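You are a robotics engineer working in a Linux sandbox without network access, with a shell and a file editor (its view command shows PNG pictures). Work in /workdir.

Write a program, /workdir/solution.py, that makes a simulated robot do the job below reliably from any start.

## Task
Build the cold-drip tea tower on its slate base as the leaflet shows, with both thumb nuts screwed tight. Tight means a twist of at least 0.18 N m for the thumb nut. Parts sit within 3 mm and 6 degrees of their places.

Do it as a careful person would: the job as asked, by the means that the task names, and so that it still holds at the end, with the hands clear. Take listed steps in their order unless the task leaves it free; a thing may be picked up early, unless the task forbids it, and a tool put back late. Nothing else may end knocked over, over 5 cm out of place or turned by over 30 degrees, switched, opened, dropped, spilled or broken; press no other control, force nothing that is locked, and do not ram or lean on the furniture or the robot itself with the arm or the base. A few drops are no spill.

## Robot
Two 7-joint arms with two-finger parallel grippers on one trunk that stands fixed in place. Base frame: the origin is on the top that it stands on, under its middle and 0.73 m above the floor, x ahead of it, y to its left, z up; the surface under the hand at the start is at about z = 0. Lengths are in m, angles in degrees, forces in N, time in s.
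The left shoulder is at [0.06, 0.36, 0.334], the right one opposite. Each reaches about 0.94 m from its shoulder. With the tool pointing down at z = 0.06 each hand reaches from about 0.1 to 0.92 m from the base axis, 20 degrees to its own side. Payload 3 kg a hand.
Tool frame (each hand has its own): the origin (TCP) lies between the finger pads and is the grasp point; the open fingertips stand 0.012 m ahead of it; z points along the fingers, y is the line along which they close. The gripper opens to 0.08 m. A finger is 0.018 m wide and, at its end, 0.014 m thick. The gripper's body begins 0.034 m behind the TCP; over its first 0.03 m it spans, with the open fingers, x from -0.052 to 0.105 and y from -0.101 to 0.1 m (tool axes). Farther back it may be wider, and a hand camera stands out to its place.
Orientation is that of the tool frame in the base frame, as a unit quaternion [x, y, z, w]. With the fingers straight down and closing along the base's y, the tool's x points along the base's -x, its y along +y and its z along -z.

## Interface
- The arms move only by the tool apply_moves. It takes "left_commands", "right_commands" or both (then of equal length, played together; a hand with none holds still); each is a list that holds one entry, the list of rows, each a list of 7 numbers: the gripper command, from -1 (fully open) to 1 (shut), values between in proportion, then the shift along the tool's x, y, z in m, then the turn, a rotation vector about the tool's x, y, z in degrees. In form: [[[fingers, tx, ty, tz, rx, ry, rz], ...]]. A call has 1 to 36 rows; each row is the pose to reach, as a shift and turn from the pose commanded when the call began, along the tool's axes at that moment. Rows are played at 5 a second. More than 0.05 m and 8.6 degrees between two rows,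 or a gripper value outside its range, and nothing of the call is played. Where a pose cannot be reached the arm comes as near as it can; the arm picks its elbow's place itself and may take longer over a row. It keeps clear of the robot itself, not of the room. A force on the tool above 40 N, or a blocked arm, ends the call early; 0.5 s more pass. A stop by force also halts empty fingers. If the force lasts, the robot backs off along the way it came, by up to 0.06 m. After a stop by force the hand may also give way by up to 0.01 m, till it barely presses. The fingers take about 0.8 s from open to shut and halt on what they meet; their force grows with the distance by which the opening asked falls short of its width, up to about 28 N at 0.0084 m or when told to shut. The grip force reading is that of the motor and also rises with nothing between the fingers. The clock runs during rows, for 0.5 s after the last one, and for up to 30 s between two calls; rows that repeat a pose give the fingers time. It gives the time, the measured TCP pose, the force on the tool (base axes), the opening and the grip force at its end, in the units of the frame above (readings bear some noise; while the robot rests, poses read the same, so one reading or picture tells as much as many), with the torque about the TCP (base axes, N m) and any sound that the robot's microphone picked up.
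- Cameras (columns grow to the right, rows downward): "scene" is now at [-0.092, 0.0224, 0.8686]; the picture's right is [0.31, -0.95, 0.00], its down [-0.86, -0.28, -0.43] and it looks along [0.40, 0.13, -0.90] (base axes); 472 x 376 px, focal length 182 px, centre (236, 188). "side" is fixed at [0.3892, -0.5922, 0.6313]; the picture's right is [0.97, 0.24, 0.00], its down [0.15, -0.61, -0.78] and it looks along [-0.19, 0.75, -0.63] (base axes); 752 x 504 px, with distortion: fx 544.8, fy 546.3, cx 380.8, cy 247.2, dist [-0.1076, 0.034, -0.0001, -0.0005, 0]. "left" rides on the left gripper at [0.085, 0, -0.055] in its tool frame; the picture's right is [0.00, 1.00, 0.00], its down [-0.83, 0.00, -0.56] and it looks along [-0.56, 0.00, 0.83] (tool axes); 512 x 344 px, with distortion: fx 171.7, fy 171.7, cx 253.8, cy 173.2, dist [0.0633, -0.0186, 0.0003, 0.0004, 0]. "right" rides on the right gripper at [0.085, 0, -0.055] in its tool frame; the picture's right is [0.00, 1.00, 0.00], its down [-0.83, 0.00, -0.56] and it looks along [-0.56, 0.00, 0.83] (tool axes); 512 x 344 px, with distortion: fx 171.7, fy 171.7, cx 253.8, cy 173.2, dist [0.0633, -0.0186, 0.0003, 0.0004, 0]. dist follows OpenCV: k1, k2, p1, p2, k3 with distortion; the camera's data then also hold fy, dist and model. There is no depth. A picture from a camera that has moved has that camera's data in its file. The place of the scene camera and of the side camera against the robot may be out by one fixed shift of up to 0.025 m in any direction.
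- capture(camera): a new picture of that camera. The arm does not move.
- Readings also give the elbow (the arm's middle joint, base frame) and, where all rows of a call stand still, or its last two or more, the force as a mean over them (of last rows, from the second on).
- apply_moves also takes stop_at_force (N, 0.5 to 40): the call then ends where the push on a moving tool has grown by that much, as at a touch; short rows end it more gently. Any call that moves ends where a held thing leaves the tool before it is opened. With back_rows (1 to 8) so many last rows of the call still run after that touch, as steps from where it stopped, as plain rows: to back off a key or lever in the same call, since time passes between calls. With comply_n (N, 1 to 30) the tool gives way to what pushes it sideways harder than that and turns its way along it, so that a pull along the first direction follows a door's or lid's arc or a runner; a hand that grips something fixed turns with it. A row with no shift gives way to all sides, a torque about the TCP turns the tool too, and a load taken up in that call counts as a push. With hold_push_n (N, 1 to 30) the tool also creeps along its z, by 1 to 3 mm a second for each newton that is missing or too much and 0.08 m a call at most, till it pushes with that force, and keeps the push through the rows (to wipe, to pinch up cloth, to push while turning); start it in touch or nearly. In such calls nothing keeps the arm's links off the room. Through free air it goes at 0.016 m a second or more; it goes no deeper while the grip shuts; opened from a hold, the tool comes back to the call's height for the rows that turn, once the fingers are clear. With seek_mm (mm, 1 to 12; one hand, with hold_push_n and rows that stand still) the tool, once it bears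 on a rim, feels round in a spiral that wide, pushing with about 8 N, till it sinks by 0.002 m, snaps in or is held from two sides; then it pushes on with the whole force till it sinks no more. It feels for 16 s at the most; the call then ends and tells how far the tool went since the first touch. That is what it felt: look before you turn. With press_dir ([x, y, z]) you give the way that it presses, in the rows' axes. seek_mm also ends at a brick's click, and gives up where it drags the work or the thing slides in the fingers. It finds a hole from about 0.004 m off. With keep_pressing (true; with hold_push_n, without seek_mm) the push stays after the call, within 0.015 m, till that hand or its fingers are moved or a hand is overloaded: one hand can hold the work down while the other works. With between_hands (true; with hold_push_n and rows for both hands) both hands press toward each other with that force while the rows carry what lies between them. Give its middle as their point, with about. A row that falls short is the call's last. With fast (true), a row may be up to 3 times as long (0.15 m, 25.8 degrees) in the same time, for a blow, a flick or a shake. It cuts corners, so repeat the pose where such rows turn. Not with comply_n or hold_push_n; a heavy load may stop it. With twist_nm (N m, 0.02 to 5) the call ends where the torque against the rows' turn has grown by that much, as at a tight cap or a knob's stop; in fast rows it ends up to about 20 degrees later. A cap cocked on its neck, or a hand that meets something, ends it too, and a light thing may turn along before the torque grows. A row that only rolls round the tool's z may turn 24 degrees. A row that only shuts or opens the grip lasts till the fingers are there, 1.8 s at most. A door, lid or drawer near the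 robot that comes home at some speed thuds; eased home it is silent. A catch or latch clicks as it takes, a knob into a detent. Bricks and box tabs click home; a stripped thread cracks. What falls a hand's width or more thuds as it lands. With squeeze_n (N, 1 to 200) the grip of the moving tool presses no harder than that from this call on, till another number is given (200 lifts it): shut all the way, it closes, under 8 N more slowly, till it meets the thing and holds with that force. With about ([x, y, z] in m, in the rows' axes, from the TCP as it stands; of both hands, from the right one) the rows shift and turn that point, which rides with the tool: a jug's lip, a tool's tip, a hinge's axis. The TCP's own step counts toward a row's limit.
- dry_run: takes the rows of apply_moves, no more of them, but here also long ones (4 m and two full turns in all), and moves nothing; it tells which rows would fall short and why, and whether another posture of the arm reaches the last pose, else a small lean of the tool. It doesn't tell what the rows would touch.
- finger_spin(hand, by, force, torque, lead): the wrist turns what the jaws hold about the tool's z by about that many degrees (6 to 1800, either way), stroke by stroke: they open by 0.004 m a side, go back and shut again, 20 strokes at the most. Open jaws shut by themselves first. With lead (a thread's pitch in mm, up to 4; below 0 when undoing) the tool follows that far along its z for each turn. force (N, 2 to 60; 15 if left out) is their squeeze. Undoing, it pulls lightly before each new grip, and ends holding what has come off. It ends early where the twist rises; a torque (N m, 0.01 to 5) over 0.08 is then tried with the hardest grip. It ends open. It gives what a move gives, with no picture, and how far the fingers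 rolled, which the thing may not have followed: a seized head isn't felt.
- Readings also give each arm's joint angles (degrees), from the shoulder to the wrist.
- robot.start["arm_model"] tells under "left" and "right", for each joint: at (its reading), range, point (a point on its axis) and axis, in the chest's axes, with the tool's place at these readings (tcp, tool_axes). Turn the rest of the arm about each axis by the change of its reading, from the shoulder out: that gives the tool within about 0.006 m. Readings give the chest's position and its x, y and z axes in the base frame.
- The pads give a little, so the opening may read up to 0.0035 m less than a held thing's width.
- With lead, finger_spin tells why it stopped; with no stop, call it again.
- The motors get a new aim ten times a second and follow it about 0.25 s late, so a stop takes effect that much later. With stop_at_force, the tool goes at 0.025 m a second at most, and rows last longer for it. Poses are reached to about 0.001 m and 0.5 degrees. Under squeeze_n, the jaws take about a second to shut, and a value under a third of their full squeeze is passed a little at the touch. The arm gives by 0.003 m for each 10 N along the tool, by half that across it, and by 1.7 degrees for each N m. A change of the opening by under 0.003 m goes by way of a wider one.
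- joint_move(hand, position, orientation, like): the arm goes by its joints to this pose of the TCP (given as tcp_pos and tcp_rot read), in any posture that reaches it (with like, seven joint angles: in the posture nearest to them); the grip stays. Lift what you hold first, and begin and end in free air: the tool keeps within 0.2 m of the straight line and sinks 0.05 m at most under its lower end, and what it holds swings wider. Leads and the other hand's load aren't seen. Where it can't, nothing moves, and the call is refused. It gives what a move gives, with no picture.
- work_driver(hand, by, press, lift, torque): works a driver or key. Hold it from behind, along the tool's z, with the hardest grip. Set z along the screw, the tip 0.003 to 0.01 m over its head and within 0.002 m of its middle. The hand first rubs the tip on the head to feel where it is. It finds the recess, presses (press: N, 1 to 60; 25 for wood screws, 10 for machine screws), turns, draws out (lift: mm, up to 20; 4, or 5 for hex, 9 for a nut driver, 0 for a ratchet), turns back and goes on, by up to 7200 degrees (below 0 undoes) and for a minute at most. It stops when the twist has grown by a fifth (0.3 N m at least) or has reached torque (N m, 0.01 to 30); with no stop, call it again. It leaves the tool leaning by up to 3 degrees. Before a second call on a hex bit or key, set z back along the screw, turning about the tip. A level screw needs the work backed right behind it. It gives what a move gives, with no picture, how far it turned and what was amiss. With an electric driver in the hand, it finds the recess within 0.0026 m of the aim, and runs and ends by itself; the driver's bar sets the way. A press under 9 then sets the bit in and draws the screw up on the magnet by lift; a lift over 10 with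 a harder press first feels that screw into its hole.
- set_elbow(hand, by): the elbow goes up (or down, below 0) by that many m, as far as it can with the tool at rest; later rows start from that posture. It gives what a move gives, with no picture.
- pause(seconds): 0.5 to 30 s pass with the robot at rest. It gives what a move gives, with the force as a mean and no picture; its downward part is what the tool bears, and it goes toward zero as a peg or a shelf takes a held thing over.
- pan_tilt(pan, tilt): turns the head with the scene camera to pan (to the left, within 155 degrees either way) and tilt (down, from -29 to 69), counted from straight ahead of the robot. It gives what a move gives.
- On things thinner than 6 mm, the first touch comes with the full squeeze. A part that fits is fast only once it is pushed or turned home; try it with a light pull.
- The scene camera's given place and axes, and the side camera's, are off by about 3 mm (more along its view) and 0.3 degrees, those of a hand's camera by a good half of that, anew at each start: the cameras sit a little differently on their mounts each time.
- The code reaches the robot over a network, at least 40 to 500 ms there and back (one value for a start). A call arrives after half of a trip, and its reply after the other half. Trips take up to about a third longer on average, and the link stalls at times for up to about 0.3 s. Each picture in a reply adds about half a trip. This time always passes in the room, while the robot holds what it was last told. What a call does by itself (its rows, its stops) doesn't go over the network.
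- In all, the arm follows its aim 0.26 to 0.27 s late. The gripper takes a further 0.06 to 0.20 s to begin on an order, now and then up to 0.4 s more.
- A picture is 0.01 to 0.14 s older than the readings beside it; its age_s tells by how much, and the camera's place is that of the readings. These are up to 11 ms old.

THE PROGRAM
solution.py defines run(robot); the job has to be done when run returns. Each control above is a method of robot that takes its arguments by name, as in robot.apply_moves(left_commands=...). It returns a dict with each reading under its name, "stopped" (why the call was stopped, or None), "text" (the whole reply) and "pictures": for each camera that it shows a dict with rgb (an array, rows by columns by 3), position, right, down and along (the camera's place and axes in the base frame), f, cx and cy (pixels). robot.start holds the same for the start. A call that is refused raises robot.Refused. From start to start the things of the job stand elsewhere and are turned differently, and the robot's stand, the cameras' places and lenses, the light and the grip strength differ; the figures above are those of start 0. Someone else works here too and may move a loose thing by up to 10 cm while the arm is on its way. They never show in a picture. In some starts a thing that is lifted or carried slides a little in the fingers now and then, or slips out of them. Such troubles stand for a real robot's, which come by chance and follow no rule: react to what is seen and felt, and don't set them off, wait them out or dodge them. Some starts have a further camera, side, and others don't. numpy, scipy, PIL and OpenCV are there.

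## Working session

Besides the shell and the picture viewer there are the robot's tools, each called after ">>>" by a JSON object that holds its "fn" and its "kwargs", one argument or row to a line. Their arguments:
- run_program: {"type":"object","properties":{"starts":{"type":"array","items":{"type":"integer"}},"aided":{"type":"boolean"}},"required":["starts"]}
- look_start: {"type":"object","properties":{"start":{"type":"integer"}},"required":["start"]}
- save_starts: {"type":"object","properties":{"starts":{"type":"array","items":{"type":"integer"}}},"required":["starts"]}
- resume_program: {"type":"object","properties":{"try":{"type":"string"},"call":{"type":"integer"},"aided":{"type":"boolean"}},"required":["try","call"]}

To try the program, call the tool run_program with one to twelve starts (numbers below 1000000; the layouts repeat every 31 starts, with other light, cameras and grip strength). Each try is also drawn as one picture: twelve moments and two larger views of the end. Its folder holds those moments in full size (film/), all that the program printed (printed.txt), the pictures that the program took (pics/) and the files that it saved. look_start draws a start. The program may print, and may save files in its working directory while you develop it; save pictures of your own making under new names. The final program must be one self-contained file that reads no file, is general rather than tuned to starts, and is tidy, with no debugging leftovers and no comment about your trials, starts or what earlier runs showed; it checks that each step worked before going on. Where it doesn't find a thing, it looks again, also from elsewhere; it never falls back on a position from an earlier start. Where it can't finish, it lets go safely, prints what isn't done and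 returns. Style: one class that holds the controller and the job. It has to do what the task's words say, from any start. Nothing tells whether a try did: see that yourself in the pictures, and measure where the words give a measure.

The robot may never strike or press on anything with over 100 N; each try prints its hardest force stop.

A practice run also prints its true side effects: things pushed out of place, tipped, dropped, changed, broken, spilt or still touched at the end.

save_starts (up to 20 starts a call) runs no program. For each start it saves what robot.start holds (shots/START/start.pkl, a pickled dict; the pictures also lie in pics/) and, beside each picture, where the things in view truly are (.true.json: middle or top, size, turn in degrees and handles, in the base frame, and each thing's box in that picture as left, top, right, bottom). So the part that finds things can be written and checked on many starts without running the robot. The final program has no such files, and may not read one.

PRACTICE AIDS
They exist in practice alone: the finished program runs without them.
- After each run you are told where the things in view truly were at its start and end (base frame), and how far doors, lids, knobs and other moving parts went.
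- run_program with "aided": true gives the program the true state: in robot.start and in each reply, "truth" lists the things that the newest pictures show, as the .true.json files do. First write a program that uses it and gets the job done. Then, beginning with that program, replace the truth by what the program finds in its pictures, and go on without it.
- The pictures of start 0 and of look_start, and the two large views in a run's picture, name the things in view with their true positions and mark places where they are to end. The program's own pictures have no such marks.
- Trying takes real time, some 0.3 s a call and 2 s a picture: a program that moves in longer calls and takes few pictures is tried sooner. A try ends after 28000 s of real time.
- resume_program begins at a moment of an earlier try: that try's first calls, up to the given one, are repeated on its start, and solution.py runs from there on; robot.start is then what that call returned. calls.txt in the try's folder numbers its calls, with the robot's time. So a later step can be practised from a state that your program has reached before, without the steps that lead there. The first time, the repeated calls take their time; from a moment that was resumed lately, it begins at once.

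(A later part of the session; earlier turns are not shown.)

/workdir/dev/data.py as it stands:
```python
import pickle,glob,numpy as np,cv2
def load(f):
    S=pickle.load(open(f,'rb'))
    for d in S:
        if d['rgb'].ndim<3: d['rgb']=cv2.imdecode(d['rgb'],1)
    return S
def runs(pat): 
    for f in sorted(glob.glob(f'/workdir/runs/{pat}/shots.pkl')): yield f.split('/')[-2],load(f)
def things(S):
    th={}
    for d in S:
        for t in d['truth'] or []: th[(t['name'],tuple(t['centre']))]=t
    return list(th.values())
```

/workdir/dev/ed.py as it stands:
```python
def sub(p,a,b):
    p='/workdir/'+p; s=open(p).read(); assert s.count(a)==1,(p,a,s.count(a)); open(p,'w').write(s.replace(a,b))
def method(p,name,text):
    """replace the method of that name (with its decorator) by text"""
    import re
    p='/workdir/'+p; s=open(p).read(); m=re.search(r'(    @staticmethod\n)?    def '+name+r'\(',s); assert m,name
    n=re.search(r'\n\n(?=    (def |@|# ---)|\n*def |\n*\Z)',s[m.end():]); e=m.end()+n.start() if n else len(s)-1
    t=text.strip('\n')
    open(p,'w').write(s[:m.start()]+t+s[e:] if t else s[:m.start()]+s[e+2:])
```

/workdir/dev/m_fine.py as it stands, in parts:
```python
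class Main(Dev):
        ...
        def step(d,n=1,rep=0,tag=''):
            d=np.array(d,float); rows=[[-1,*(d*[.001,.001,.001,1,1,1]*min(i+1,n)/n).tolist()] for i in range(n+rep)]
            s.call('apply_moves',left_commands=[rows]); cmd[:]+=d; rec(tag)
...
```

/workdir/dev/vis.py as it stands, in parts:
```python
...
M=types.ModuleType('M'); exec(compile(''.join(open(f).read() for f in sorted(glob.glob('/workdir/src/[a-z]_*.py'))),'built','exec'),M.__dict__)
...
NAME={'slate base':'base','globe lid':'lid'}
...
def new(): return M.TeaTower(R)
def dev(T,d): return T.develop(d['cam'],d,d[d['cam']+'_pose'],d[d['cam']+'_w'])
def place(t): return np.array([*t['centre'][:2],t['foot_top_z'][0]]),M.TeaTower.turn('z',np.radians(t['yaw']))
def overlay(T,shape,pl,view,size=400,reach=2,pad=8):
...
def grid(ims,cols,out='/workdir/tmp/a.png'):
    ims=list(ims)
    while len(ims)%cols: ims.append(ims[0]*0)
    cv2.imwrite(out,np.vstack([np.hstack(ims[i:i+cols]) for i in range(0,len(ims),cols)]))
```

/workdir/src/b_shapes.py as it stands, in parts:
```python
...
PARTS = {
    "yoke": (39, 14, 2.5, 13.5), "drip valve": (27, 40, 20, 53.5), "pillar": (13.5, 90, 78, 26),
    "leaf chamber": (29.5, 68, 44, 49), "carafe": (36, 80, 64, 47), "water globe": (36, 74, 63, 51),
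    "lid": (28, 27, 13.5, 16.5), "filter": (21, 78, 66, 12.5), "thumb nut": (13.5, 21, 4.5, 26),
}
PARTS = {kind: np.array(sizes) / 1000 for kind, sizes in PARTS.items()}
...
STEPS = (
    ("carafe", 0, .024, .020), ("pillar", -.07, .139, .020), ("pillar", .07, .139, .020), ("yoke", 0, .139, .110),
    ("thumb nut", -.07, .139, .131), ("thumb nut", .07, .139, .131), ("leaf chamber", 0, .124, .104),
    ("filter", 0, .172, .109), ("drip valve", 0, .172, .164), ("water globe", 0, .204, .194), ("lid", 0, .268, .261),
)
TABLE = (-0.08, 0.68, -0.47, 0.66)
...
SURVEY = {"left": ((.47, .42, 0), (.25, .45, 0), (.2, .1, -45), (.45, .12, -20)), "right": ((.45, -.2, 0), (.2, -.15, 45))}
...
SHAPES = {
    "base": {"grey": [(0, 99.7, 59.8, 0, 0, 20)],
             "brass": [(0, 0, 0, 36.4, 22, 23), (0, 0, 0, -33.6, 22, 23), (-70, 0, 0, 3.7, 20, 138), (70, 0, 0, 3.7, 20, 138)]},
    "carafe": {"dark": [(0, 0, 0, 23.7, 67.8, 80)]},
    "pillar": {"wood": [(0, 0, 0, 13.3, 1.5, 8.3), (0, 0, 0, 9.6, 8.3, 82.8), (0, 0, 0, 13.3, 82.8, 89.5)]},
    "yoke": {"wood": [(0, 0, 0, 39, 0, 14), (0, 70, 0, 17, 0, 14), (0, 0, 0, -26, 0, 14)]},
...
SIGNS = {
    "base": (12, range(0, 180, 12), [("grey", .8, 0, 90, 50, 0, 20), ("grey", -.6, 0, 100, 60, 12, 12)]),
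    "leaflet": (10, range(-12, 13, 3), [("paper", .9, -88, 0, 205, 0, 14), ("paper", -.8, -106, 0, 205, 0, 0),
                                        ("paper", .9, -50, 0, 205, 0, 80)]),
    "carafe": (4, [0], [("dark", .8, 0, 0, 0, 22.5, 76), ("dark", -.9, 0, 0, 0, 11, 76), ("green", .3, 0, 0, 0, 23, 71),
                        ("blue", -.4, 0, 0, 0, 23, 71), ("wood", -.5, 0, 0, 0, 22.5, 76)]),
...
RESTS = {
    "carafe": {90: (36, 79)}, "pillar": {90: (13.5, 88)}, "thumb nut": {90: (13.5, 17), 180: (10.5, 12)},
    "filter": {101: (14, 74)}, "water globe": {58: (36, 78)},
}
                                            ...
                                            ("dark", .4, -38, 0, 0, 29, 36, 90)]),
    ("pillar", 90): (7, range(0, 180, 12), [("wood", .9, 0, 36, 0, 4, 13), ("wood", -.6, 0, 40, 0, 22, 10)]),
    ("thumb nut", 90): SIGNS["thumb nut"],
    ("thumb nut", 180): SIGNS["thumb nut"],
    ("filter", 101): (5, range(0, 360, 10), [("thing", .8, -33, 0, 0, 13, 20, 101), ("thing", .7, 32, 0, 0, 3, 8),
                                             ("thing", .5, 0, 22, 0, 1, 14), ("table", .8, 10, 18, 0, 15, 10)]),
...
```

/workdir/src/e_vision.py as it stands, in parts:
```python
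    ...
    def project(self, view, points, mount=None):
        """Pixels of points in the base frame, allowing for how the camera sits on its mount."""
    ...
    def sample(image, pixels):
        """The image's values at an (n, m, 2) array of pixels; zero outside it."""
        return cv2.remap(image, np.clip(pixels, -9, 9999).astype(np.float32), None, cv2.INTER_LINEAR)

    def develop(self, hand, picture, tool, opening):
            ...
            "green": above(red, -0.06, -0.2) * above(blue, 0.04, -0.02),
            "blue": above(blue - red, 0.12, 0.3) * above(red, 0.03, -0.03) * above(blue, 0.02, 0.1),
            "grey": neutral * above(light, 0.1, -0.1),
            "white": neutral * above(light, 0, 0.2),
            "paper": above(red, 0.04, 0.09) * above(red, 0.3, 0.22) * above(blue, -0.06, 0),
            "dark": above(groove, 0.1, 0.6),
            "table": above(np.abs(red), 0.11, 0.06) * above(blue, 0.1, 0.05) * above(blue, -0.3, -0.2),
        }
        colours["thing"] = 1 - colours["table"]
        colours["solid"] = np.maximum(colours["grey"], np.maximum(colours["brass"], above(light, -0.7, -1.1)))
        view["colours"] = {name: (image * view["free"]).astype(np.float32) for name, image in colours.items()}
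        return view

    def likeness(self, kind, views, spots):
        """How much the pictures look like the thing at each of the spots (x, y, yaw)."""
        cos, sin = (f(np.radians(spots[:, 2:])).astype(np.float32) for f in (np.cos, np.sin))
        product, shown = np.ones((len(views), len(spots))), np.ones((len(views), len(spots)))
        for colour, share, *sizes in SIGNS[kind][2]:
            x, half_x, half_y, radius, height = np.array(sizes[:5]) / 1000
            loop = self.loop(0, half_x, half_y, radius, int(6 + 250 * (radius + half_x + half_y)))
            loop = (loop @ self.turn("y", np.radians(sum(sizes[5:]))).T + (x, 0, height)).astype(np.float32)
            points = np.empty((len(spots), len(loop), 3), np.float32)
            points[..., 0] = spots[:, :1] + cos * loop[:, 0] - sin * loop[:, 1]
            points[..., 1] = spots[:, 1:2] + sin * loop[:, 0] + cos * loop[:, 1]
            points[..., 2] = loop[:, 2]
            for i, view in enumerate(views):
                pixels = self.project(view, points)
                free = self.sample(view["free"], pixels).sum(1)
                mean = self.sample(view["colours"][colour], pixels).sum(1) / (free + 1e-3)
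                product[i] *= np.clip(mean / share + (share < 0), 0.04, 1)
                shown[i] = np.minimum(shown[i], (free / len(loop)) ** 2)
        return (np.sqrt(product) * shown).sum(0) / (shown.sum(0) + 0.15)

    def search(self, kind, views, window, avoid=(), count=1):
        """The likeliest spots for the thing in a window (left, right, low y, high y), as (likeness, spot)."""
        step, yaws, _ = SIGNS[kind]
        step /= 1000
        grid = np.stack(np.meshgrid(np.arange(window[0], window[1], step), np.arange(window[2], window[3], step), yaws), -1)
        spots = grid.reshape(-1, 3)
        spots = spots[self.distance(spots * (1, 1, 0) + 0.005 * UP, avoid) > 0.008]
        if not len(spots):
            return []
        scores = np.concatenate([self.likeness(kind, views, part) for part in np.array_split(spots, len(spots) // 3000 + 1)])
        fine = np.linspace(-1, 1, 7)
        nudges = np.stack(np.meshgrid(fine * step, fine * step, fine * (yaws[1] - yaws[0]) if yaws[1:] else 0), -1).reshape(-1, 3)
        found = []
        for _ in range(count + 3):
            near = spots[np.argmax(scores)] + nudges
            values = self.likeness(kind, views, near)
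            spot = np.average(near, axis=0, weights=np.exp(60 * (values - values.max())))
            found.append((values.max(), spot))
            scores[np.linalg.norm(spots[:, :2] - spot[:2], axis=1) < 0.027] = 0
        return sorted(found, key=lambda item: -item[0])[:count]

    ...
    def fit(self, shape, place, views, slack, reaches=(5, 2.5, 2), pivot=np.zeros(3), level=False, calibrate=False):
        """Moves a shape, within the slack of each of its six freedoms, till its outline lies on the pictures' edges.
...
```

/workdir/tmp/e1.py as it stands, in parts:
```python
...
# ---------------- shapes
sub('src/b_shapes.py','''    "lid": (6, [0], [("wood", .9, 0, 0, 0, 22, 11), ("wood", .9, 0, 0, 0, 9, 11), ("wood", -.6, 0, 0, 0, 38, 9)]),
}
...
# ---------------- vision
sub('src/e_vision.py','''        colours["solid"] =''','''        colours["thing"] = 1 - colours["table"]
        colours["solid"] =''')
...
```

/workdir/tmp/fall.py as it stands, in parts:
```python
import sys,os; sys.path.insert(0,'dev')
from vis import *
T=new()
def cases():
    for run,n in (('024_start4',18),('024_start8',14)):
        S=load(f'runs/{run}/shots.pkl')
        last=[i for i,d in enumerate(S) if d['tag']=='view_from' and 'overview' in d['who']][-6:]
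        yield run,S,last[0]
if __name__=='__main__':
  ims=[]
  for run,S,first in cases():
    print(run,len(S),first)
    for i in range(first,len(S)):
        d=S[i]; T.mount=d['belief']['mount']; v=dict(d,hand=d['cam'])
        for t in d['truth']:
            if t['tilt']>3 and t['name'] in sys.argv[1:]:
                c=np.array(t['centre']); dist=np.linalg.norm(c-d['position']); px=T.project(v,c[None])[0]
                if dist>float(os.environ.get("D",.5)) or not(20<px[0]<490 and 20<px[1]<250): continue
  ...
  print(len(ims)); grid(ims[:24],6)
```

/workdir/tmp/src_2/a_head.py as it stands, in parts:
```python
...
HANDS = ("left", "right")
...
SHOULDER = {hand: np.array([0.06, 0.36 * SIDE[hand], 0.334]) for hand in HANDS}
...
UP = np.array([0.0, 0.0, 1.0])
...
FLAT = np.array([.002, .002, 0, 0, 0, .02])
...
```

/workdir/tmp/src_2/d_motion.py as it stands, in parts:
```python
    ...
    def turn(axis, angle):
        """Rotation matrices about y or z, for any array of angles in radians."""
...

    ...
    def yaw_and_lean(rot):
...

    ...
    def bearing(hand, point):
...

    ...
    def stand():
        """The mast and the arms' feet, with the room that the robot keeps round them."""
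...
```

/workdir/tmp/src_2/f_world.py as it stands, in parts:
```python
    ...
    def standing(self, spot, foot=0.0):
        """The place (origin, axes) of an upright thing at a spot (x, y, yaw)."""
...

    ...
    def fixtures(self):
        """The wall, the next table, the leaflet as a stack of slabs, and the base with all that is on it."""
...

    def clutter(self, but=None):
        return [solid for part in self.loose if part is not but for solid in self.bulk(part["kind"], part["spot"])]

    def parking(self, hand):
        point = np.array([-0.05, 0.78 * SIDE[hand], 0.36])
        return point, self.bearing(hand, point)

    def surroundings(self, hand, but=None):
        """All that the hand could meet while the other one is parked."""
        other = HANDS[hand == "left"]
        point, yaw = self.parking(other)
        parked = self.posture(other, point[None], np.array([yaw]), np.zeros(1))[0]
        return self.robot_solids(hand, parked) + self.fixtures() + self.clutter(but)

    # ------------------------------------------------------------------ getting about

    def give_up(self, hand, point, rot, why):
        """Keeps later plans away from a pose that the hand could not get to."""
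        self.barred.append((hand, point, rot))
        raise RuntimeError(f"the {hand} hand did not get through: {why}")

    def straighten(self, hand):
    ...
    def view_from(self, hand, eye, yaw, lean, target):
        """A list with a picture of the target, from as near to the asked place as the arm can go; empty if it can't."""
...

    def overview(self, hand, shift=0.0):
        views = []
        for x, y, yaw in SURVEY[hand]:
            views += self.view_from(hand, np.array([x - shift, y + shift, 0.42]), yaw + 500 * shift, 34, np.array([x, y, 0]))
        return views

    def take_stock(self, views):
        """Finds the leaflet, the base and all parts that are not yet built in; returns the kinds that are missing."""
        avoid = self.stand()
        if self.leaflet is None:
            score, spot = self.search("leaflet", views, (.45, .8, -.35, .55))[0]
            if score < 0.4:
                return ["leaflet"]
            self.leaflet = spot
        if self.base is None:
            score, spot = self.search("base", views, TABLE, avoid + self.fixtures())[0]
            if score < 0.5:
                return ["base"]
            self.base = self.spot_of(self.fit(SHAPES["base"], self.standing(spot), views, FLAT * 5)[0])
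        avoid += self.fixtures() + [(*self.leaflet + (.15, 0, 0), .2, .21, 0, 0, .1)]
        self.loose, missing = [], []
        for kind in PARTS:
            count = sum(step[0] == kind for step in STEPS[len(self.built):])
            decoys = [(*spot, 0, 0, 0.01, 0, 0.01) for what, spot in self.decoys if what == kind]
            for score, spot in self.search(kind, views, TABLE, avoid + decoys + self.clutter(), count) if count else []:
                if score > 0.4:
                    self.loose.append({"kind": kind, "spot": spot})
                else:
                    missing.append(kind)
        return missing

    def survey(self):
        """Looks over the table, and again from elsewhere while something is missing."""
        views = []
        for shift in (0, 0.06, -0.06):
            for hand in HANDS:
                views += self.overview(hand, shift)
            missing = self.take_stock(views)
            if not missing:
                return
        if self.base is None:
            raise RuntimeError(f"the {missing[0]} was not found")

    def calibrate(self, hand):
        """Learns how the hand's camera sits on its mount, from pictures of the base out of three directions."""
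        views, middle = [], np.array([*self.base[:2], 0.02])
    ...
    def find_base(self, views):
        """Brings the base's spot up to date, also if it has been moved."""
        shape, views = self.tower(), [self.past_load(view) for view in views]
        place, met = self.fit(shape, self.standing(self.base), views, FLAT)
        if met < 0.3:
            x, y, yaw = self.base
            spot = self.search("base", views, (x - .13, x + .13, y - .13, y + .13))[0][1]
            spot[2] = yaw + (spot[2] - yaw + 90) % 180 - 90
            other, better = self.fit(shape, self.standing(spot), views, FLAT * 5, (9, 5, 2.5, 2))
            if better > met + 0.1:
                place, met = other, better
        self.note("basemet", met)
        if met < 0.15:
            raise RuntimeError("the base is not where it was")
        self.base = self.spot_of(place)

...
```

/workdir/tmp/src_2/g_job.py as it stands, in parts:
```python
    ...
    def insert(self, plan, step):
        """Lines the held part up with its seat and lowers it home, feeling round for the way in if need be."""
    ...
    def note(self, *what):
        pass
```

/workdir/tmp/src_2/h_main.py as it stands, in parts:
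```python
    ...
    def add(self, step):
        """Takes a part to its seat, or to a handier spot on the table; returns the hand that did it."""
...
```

```bash
cd /workdir; cat > tmp/e2.py <<'P'
import sys; sys.path.insert(0,'dev')
from ed import *
sub('src/b_shapes.py','''    ("thumb nut", 90): SIGNS["thumb nut"],
    ("thumb nut", 180): SIGNS["thumb nut"],
''','')
sub('src/e_vision.py','def likeness(self, kind, views, spots):\n        """How much the pictures look like the thing at','def likeness(self, loops, views, spots):\n        """How much the pictures look like a thing\'s loops at')
sub('src/e_vision.py','in SIGNS[kind][2]:','in loops:')
sub('src/e_vision.py','def search(self, kind, views, window, avoid=(), count=1):\n        """The likeliest spots for the thing in','def search(self, signs, views, window, avoid=(), count=1):\n        """The likeliest spots for a thing in')
sub('src/e_vision.py','step, yaws, _ = SIGNS[kind]','step, yaws, loops = signs')
sub('src/e_vision.py','self.likeness(kind, views, part)','self.likeness(loops, views, part)')
sub('src/e_vision.py','self.likeness(kind, views, near)','self.likeness(loops, views, near)')
W='src/f_world.py'
method(W,'spot_of','''
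    def resting(self, kind, tilt, spot):
        """The place of a part that rests on the table at a tilt, with its middle over a spot."""
        axes = self.turn("z", np.radians(spot[2])) @ self.turn("y", np.radians(tilt))
        return np.array([*spot[:2], self.waist(kind, tilt)]) - PARTS[kind][1] / 2 * axes[:, 2], axes

    @staticmethod
    def waist(kind, tilt):
        """The height of a resting part's middle."""
        return RESTS[kind][tilt][0] / 1000 if tilt else PARTS[kind][1] / 2

    def spot_of(self, place):
        return np.array([*place[0][:2], self.yaw_and_lean(place[1])[0]])
''')
method(W,'bulk','''
    def bulk(self, kind, spot, foot=0.0, tilt=0):
        radius, height = PARTS[kind][:2]
        if tilt % 180:
            return [(*spot, max(height / 2, radius), radius, 0, foot, foot + self.waist(kind, tilt) + radius)]
        return [(*spot, 0, 0, radius, foot, foot + height)] + [(*spot, .07, 0, .017, foot, foot + height)] * (kind == "yoke")
''')
method(W,'clutter','''
    def clutter(self, but=None):
        return [solid for part in self.loose if part is not but for solid in self.bulk(part["kind"], part["spot"], 0, part["tilt"])]

    def taken(self, but=None):
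        """Where a loose part cannot be: the room of all other things."""
        return self.stand() + self.fixtures() + self.clutter(but) + [(*self.leaflet + (.15, 0, 0), .2, .21, 0, 0, .1)]

    def missing(self, kind):
        """How many parts of a kind are neither built in nor known to be on the table."""
        return sum(step[0] == kind for step in STEPS[len(self.built):]) - sum(part["kind"] == kind for part in self.loose)

    def forget(self, part):
        self.loose = [other for other in self.loose if other is not part]

    def lose(self, part, how):
        """Leaves it to the next survey to find a part that may have fallen over."""
        self.forget(part)
        self.upset.add(part["kind"])
        raise RuntimeError(f"the {part['kind']} {how}")
''')
method(W,'overview','''
    def overview(self, hand, shift=0.0):
        views = []
        for x, y, yaw in SURVEY[hand]:
            views += self.view_from(hand, np.array([x - shift, y + shift, 0.42]), yaw + 500 * shift, 34, np.array([x, y, 0]))
        return views

    def close_views(self, target):
        """Two pictures of a point from close by and from different sides, as far as they can be had."""
        views = []
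        hands = sorted(HANDS, key=lambda hand: abs(np.linalg.norm((target - SHOULDER[hand])[:2]) - 0.5))
        for height, hand, swing in ((z, hand, swing) for z in (0.16, 0.24) for hand in hands for swing in (-45, 45)):
            if len(views) < 2:
                yaw = self.bearing(hand, target) + swing
                views += self.view_from(hand, target + self.turn("z", np.radians(yaw)) @ (-0.07, 0, height), yaw, 10, target)
        return views
''')
method(W,'take_stock','''
    def take_stock(self, views):
        """Looks for the leaflet, the base and the parts that are missing; returns whether all are now known."""
        if self.leaflet is None:
            score, spot = self.search(SIGNS["leaflet"], views, (.45, .8, -.35, .55))[0]
            if score < 0.4:
                return False
            self.leaflet = spot
        if self.base is None:
            score, spot = self.search(SIGNS["base"], views, TABLE, self.stand() + self.fixtures())[0]
            if score < 0.5:
                return False
            self.base = self.spot_of(self.fit(SHAPES["base"], self.standing(spot), views, FLAT * 5)[0])
        for kind in PARTS:
            decoys = [(*spot, 0, 0, 0.01, 0, 0.01) for what, spot in self.decoys if what == kind]
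            for _ in range(self.missing(kind)):
                tilts = [0] + [tilt for tilt in RESTS.get(kind, ()) if kind in self.upset and (kind, tilt) in SIGNS]
                score, spot, tilt = max(((*self.search(self.looks(SIGNS, kind, tilt), views, TABLE, self.taken() + decoys)[0], tilt)
                                         for tilt in tilts), key=lambda item: item[0])
                self.note("stock", kind, tilt, score, spot)
                if score > 0.4:
                    self.loose.append(dict(kind=kind, spot=spot, tilt=tilt, unsure=kind in self.upset))
        return not any(self.missing(kind) for kind in PARTS)

    @staticmethod
    def looks(table, kind, tilt):
        return table.get((kind, tilt), table[kind])
''')
method(W,'survey','''
    def survey(self):
        """Looks over the table, and again from elsewhere while something is missing."""
        views = []
        for shift in (0, 0.06, -0.06):
            for hand in HANDS:
                views += self.overview(hand, shift)
            if views and self.take_stock(views):
                return
            self.decoys = self.decoys if shift == 0 else []
            self.upset |= {kind for kind in PARTS if shift and self.missing(kind)}
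        if self.base is None:
            raise RuntimeError("the slate base and the leaflet were not both found")
''')
sub(W,'self.search("base", views, (x - .13','self.search(SIGNS["base"], views, (x - .13')
method(W,'find','''
    def match(self, kind, tilt, spot, views):
        """Fits a part that rests at a tilt near a spot; returns the share of its outline that is met, and its spot."""
        middle, slack = PARTS[kind][1] / 2 * UP, FLAT * (2, 2, 0, 0, 0, 8 if tilt else 2)
        (origin, axes), met = self.fit(self.looks(SHAPES, kind, tilt), self.resting(kind, tilt, spot), views, slack,
                                       pivot=middle, level=True)
        return met, self.spot_of((origin + axes @ middle, axes))

    def find(self, part, views):
        """Brings a loose part's spot up to date; returns whether the pictures show it."""
        kind, tilt, (x, y, yaw) = part["kind"], part["tilt"], part["spot"]
        for reach in (0.012, 0.13):
            found = self.search(self.looks(SIGNS, kind, tilt), views, (x - reach, x + reach, y - reach, y + reach), self.taken(part))
            fits = []
            for score, spot in found + [(0, part["spot"].copy())]:
                spot[2] = yaw + (spot[2] - yaw + 90) % 180 - 90 if kind == "yoke" else yaw
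                fits.append((*self.match(kind, tilt, spot, views), score))
            met, spot, score = max(fits, key=lambda item: item[0] + 0.1 * item[2])
            self.note("seen", kind, reach, met, score)
            if met > (0.25 if score > 0.35 else 0.35 if np.hypot(spot[0] - x, spot[1] - y) < 0.006 else 0.5):
                part["spot"] = spot
                return True
        return False

    def how_it_lies(self, part, views):
        """The best fit of a part at any tilt, as (merit, tilt, spot)."""
        kind, (x, y, _) = part["kind"], part["spot"]
        fits = [(0, 0, part["spot"])]
        for tilt in (0, *RESTS.get(kind, ())):
            signs = self.looks(SIGNS, kind, tilt)
            for score, spot in self.search(signs, views, (x - .05, x + .05, y - .05, y + .05), self.taken(part)):
                for yaw in range(0, 360, 30) if tilt % 180 and len(signs[1]) == 1 else spot[2:]:
                    met, fitted = self.match(kind, tilt, (*spot[:2], yaw), views)
                    self.note("lies", kind, tilt, met, score, fitted)
                    fits.append((met * score, tilt, fitted))
        return max(fits, key=lambda item: item[0])

    def examine(self, part):
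        """Looks closely at a part that may have fallen over."""
        views = self.close_views(np.array([*part["spot"][:2], 0.02]))
        if views:
            merit, tilt, spot = self.how_it_lies(part, views)
            if merit < 0.15:
                self.decoys.append((part["kind"], part["spot"]))
                self.lose(part, "is not where it seemed to be")
            part.update(tilt=tilt, spot=spot, unsure=False)
''')
P
python3 tmp/e2.py; cat > tmp/fall2.py <<'P'
import sys; sys.path[:0]=['dev','tmp']
from vis import *
from fall import cases
def world(S,first):
    T=new(); b=S[first]['belief']; T.mount=b['mount']; T.base=b['base']; T.leaflet=b['leaflet']
    th={}
    for d in S[first:]:
        for t in d['truth']: th[t['name'],tuple(np.round(t['centre'],2))]=t
    parts=[]
    for t in th.values():
        k=NAME.get(t['name'],t['name'])
        if k in M.PARTS: parts.append(dict(kind=k,spot=np.array([*t['centre'][:2],t['yaw']]),tilt=t['tilt'] if t['tilt']>3 else 0,true=t))
    return T,parts
if __name__=='__main__':
  for run,S,first in cases():
    T,parts=world(S,first); V=[dev(T,d) for d in S[first:]]
    T.upset=set(M.PARTS); T.note=lambda *a: print('   ',*[np.round(x,3) if not isinstance(x,str) else x for x in a])
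    t0=time.time(); print(run,T.take_stock(V[:6]),time.time()-t0)
    for p in parts: print(p['kind'],p['tilt'],np.round(p['spot'],3).tolist())
P
OMP_NUM_THREADS=1 python3 tmp/fall2.py
```

```text
    stock yoke 0 0.952 [ 0.48  0.21 93.07]
    stock drip valve 0 0.938 [ 0.32 -0.27  0.  ]
    stock pillar 90 0.965 [  0.13   0.21 169.91]
    stock pillar 90 0.896 [ 0.14 -0.23 -3.67]
    stock leaf chamber 0 0.876 [0.32 0.35 0.  ]
    stock carafe 90 0.76 [  0.27   0.2  339.54]
    stock water globe 58 0.804 [ 0.39 -0.1  55.39]
    stock lid 0 0.88 [ 0.19 -0.28  0.  ]
    stock filter 101 0.796 [  0.44  -0.17 231.25]
    stock thumb nut 0 0.963 [0.44 0.04 0.  ]
    stock thumb nut 0 0.912 [ 0.55 -0.31  0.  ]
024_start4 True 56.63521218299866
carafe 90 [0.265, 0.202, 70.0]
pillar 90 [0.126, 0.208, -100.0]
pillar 90 [0.146, -0.231, -99.0]
yoke 0 [0.475, 0.208, -87.0]
leaf chamber 0 [0.319, 0.352, 97.0]
filter 101 [0.434, -0.166, 151.0]
drip valve 0 [0.316, -0.269, 9.0]
water globe 58 [0.385, -0.095, 113.0]
lid 0 [0.183, -0.278, 162.0]
thumb nut 180 [0.441, 0.037, 85.0]
thumb nut 180 [0.553, -0.313, -88.0]
    stock yoke 0 0.958 [ 0.45  0.31 83.5 ]
    stock drip valve 0 0.958 [ 0.24 -0.17  0.  ]
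    stock pillar 90 0.957 [  0.46   0.12 109.99]
    stock pillar 90 0.756 [-0.07  0.63 89.05]
    stock leaf chamber 0 0.905 [0.05 0.14 0.  ]
    stock carafe 90 0.874 [  0.34   0.19 228.46]
    stock water globe 58 0.776 [  0.49  -0.17 285.26]
    stock lid 0 0.952 [ 0.22 -0.36  0.  ]
    stock filter 101 0.896 [  0.46   0.07 245.69]
    stock thumb nut 0 0.969 [0.22 0.32 0.  ]
    stock thumb nut 0 0.367 [-0.07  0.12  0.  ]
024_start8 False 69.91450643539429
carafe 90 [0.342, 0.191, 140.0]
pillar 90 [0.46, 0.122, -159.0]
pillar 0 [0.125, 0.018, 172.0]
yoke 0 [0.453, 0.308, -96.0]
leaf chamber 0 [0.051, 0.136, -111.0]
filter 101 [0.212, 0.236, 53.0]
drip valve 0 [0.246, -0.167, -176.0]
water globe 58 [0.531, -0.207, -97.0]
lid 0 [0.225, -0.356, 10.0]
thumb nut 0 [0.216, 0.317, -77.0]
thumb nut 0 [0.447, 0.048, 73.0]
```

```bash
cd /workdir; cat > tmp/fall3.py <<'P'
import sys; sys.path[:0]=['dev','tmp']
from vis import *
from fall import cases
from fall2 import world
ims=[]
for run,S,first in cases():
    T,parts=world(S,first); V=[dev(T,d) for d in S[first:]]
    for p in parts:
        if p['kind']!=sys.argv[1]: continue
        c=np.array(p['true']['centre'])
        vs=[v for v in V if np.linalg.norm(c-v['position'])<.5 and T.sample(v['free'],T.project(v,c[None,None]))[0,0]>.9]
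        for v in (vs[0],vs[1],vs[-3],vs[-1]):
            dist=np.linalg.norm(c-v['position']); px=T.project(v,c[None])[0]; sc=190/(172*.13/dist); A=np.array([[-sc,0,95+sc*px[0]],[0,-sc,95+sc*px[1]]])
            ims.append(np.vstack([cv2.warpAffine(np.clip(x,0,255).astype(np.uint8),A,(190,190),flags=cv2.INTER_CUBIC) for x in [v['rgb'][:,:,::-1]]+[255*np.dstack([v['colours'][k]]*3) for k in sys.argv[2:]]]))
grid(ims,8)
P
OMP_NUM_THREADS=1 python3 tmp/fall3.py filter thing grey white paper dark
```

```text
(no output)
```

View /workdir/tmp/a.png

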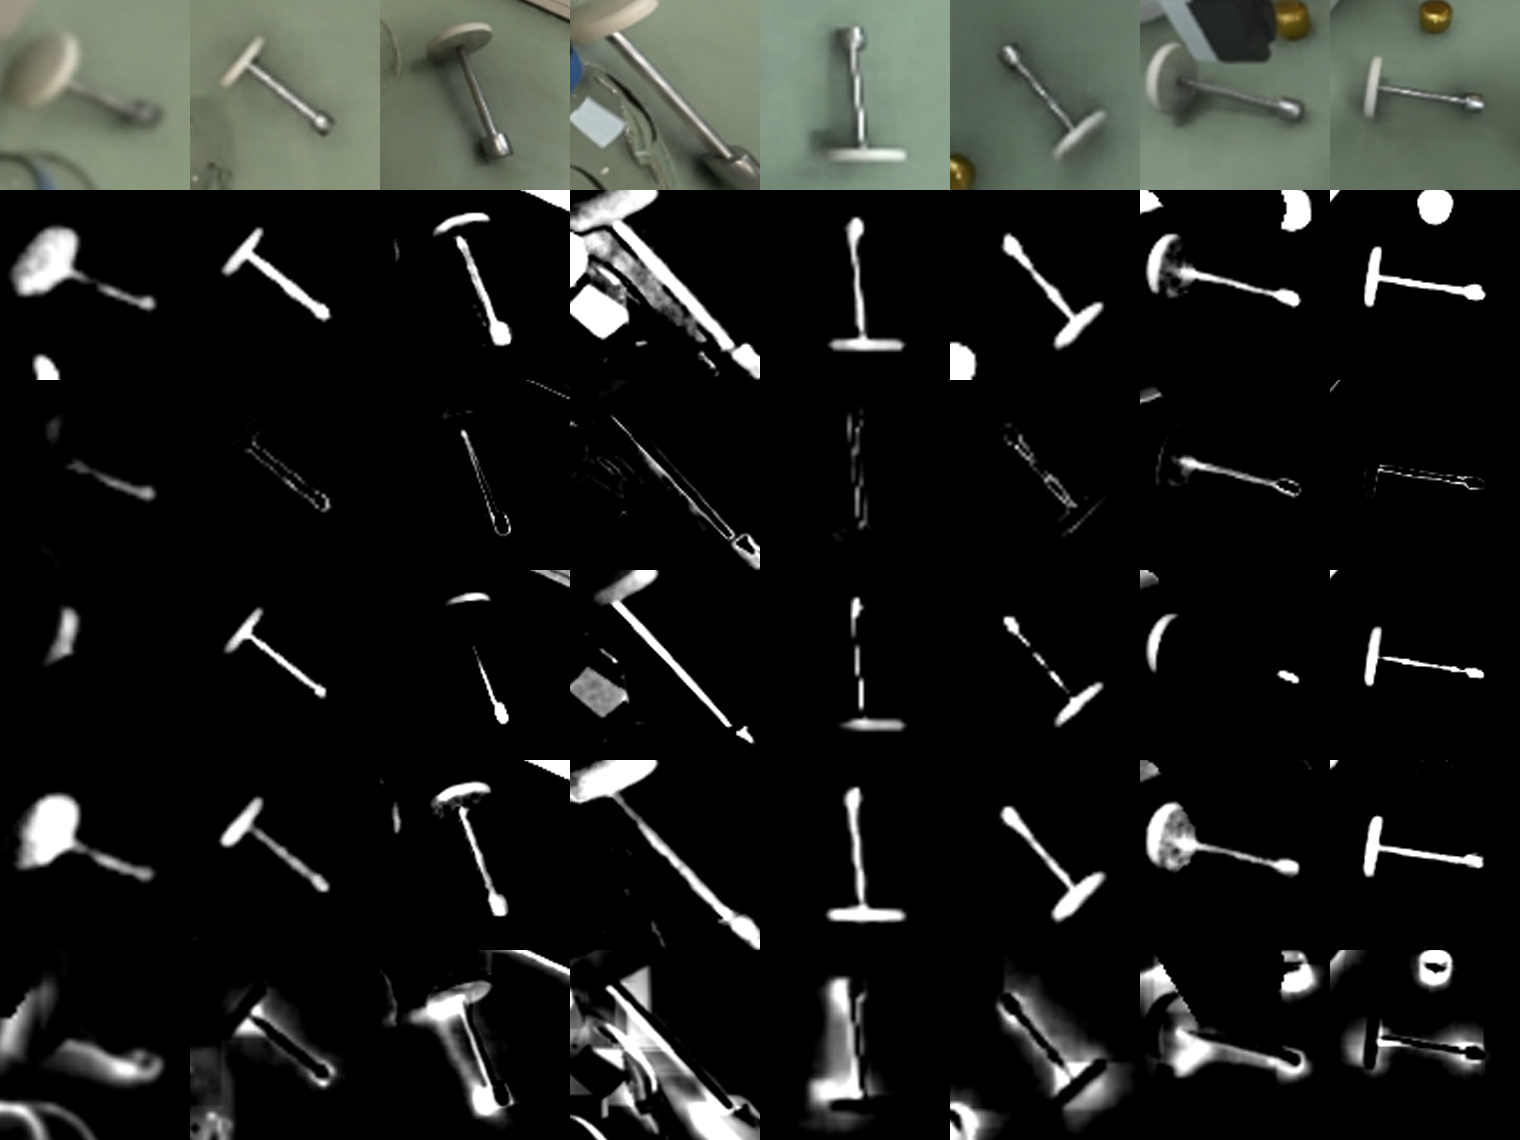

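```bash
cd /workdir; cat > tmp/e3.py <<'P'
import sys; sys.path.insert(0,'dev')
from ed import *
sub('src/e_vision.py','''        colours["thing"] = 1 - colours["table"]
''','')
sub('src/b_shapes.py','("wood", -.6, 0, 40, 0, 22, 10)]),','("wood", -.5, 0, 40, 0, 22, 10),\n                                            ("table", .7, 0, 40, 0, 22, 10)]),')
sub('src/e_vision.py','''        scores = np.concatenate([self.likeness(loops, views, part) for part in np.array_split(spots, len(spots) // 3000 + 1)])
''','''        # The first loop alone weeds out most spots.
        for tested in (loops[:1], loops):
            scores = np.concatenate([self.likeness(tested, views, part) for part in np.array_split(spots, len(spots) // 3000 + 1)])
            kept = scores >= min(0.25, np.median(scores) + 0.001, scores.max())
            spots, scores = spots[kept], scores[kept]
''')
P
python3 tmp/e3.py; sed -i 's/"thing"/"pale"/g; s/"paper"/"pale"/g' src/b_shapes.py src/e_vision.py; sed -i 's/kept = scores >= min(0.25, np.median(scores) + 0.001, scores.max())/kept = scores >= min(0.25, 0.9 * scores.max())/' src/e_vision.py; OMP_NUM_THREADS=1 python3 tmp/fall2.py | grep -E "stock|024"
cat > tmp/fall4.py <<'P'
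import sys; sys.path[:0]=['dev','tmp']
from vis import *
from fall import cases
from fall2 import world
ims=[]
for run,S,first in cases():
    T,parts=world(S,first); V=[dev(T,d) for d in S[first:]]; T.loose=parts
    for p in parts:
        if p['kind'] not in M.RESTS: continue
        c=np.array(p['true']['centre'])
        vs=[v for v in V[6:] if np.linalg.norm(c-v['position'])<.3 and T.sample(v['free'],T.project(v,c[None,None]))[0,0]>.9]
        vs=sorted(vs,key=lambda v:-(c-v['position'])@v['along']/np.linalg.norm(c-v['position']))[:2]
        if not vs: continue
        log=[]; T.note=lambda *a: log.append(a[2:])
        m,tilt,spot=T.how_it_lies(p,vs)
        best={}
        for t,met,sc,f in log:
            if met*sc>best.get(t,(0,0))[0]*best.get(t,(0,0))[1]: best[t]=(round(met,2),round(sc,2))
        print(run,p['kind'],'true',p['tilt'],'->',tilt,'%.2f'%m,np.round((spot[:2]-c[:2])*1000,1),round(spot[2]),{k:tuple(map(float,v)) for k,v in best.items()})
        if p['tilt']: ims+=[overlay(T,T.looks(M.SHAPES,p['kind'],tilt),T.resting(p['kind'],tilt,spot),v,250) for v in vs]
grid(ims,6)
P
OMP_NUM_THREADS=1 python3 tmp/fall4.py
```

```text
    stock yoke 0 0.952 [ 0.48  0.21 93.07]
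    stock drip valve 0 0.938 [ 0.32 -0.27  0.  ]
    stock pillar 90 0.965 [  0.12   0.21 169.23]
    stock pillar 90 0.884 [ 0.14 -0.23 -3.12]
    stock leaf chamber 0 0.876 [0.32 0.35 0.  ]
    stock carafe 90 0.76 [  0.27   0.2  339.54]
    stock water globe 58 0.804 [ 0.39 -0.1  55.39]
    stock lid 0 0.88 [ 0.19 -0.28  0.  ]
    stock filter 101 0.795 [  0.43  -0.17 230.93]
    stock thumb nut 0 0.963 [0.44 0.04 0.  ]
    stock thumb nut 0 0.912 [ 0.55 -0.31  0.  ]
024_start4 True 35.680888414382935
    stock yoke 0 0.958 [ 0.45  0.31 83.5 ]
    stock drip valve 0 0.958 [ 0.24 -0.17  0.  ]
    stock pillar 90 0.957 [  0.46   0.12 109.94]
    stock pillar 0 0.747 [0.12 0.02 0.  ]
    stock leaf chamber 0 0.905 [0.05 0.14 0.  ]
    stock carafe 90 0.874 [  0.34   0.19 228.46]
    stock water globe 58 0.776 [  0.49  -0.17 285.26]
    stock lid 0 0.952 [ 0.22 -0.36  0.  ]
    stock filter 101 0.893 [ 0.21  0.24 -0.36]
    stock thumb nut 0 0.974 [0.45 0.05 0.  ]
    stock thumb nut 0 0.969 [0.22 0.32 0.  ]
024_start8 True 26.7899911403656
024_start4 carafe true 90 -> 90 0.59 [ 2.7 -0.4] -20 {0: (0.12, 0.51), 90: (0.64, 0.93)}
024_start4 pillar true 90 -> 90 0.84 [1.7 0.2] 170 {0: (0.03, 0.02), 90: (0.9, 0.93)}
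024_start4 pillar true 90 -> 90 0.53 [-0.3  0.5] -10 {0: (0.11, 0.22), 90: (0.64, 0.84)}
024_start4 filter true 101 -> 101 0.38 [4.1 3.8] -130 {0: (0.13, 0.49), 101: (0.46, 0.81)}
024_start4 water globe true 58 -> 58 0.55 [1.3 1.3] 49 {0: (0.09, 0.61), 58: (0.6, 0.93)}
024_start4 thumb nut true 180 -> 180 0.74 [2.1 0.4] 0 {0: (0.73, 0.93), 90: (0.63, 0.93), 180: (0.8, 0.93)}
024_start4 thumb nut true 180 -> 180 0.61 [1.2 0.8] -2 {0: (0.57, 0.93), 90: (0.51, 0.93), 180: (0.66, 0.93)}
024_start8 carafe true 90 -> 90 0.57 [ 0.3 -0.7] -130 {0: (0.13, 0.45), 90: (0.66, 0.87)}
024_start8 pillar true 90 -> 90 0.84 [ 0.9 -1.3] 111 {0: (0.16, 0.39), 90: (0.9, 0.93)}
024_start8 filter true 101 -> 101 0.51 [-0.8 -0.1] 0 {0: (0.12, 0.55), 101: (0.55, 0.93)}
024_start8 water globe true 58 -> 58 0.66 [-2.  -0.6] 170 {0: (0.24, 0.61), 58: (0.72, 0.92)}
024_start8 thumb nut true 0 -> 180 0.89 [0.3 0. ] 3 {0: (0.95, 0.93), 90: (0.84, 0.93), 180: (0.96, 0.93)}
024_start8 thumb nut true 0 -> 0 0.77 [ 1.2 -0.1] 0 {0: (0.83, 0.93), 90: (0.77, 0.93), 180: (0.81, 0.93)}
```

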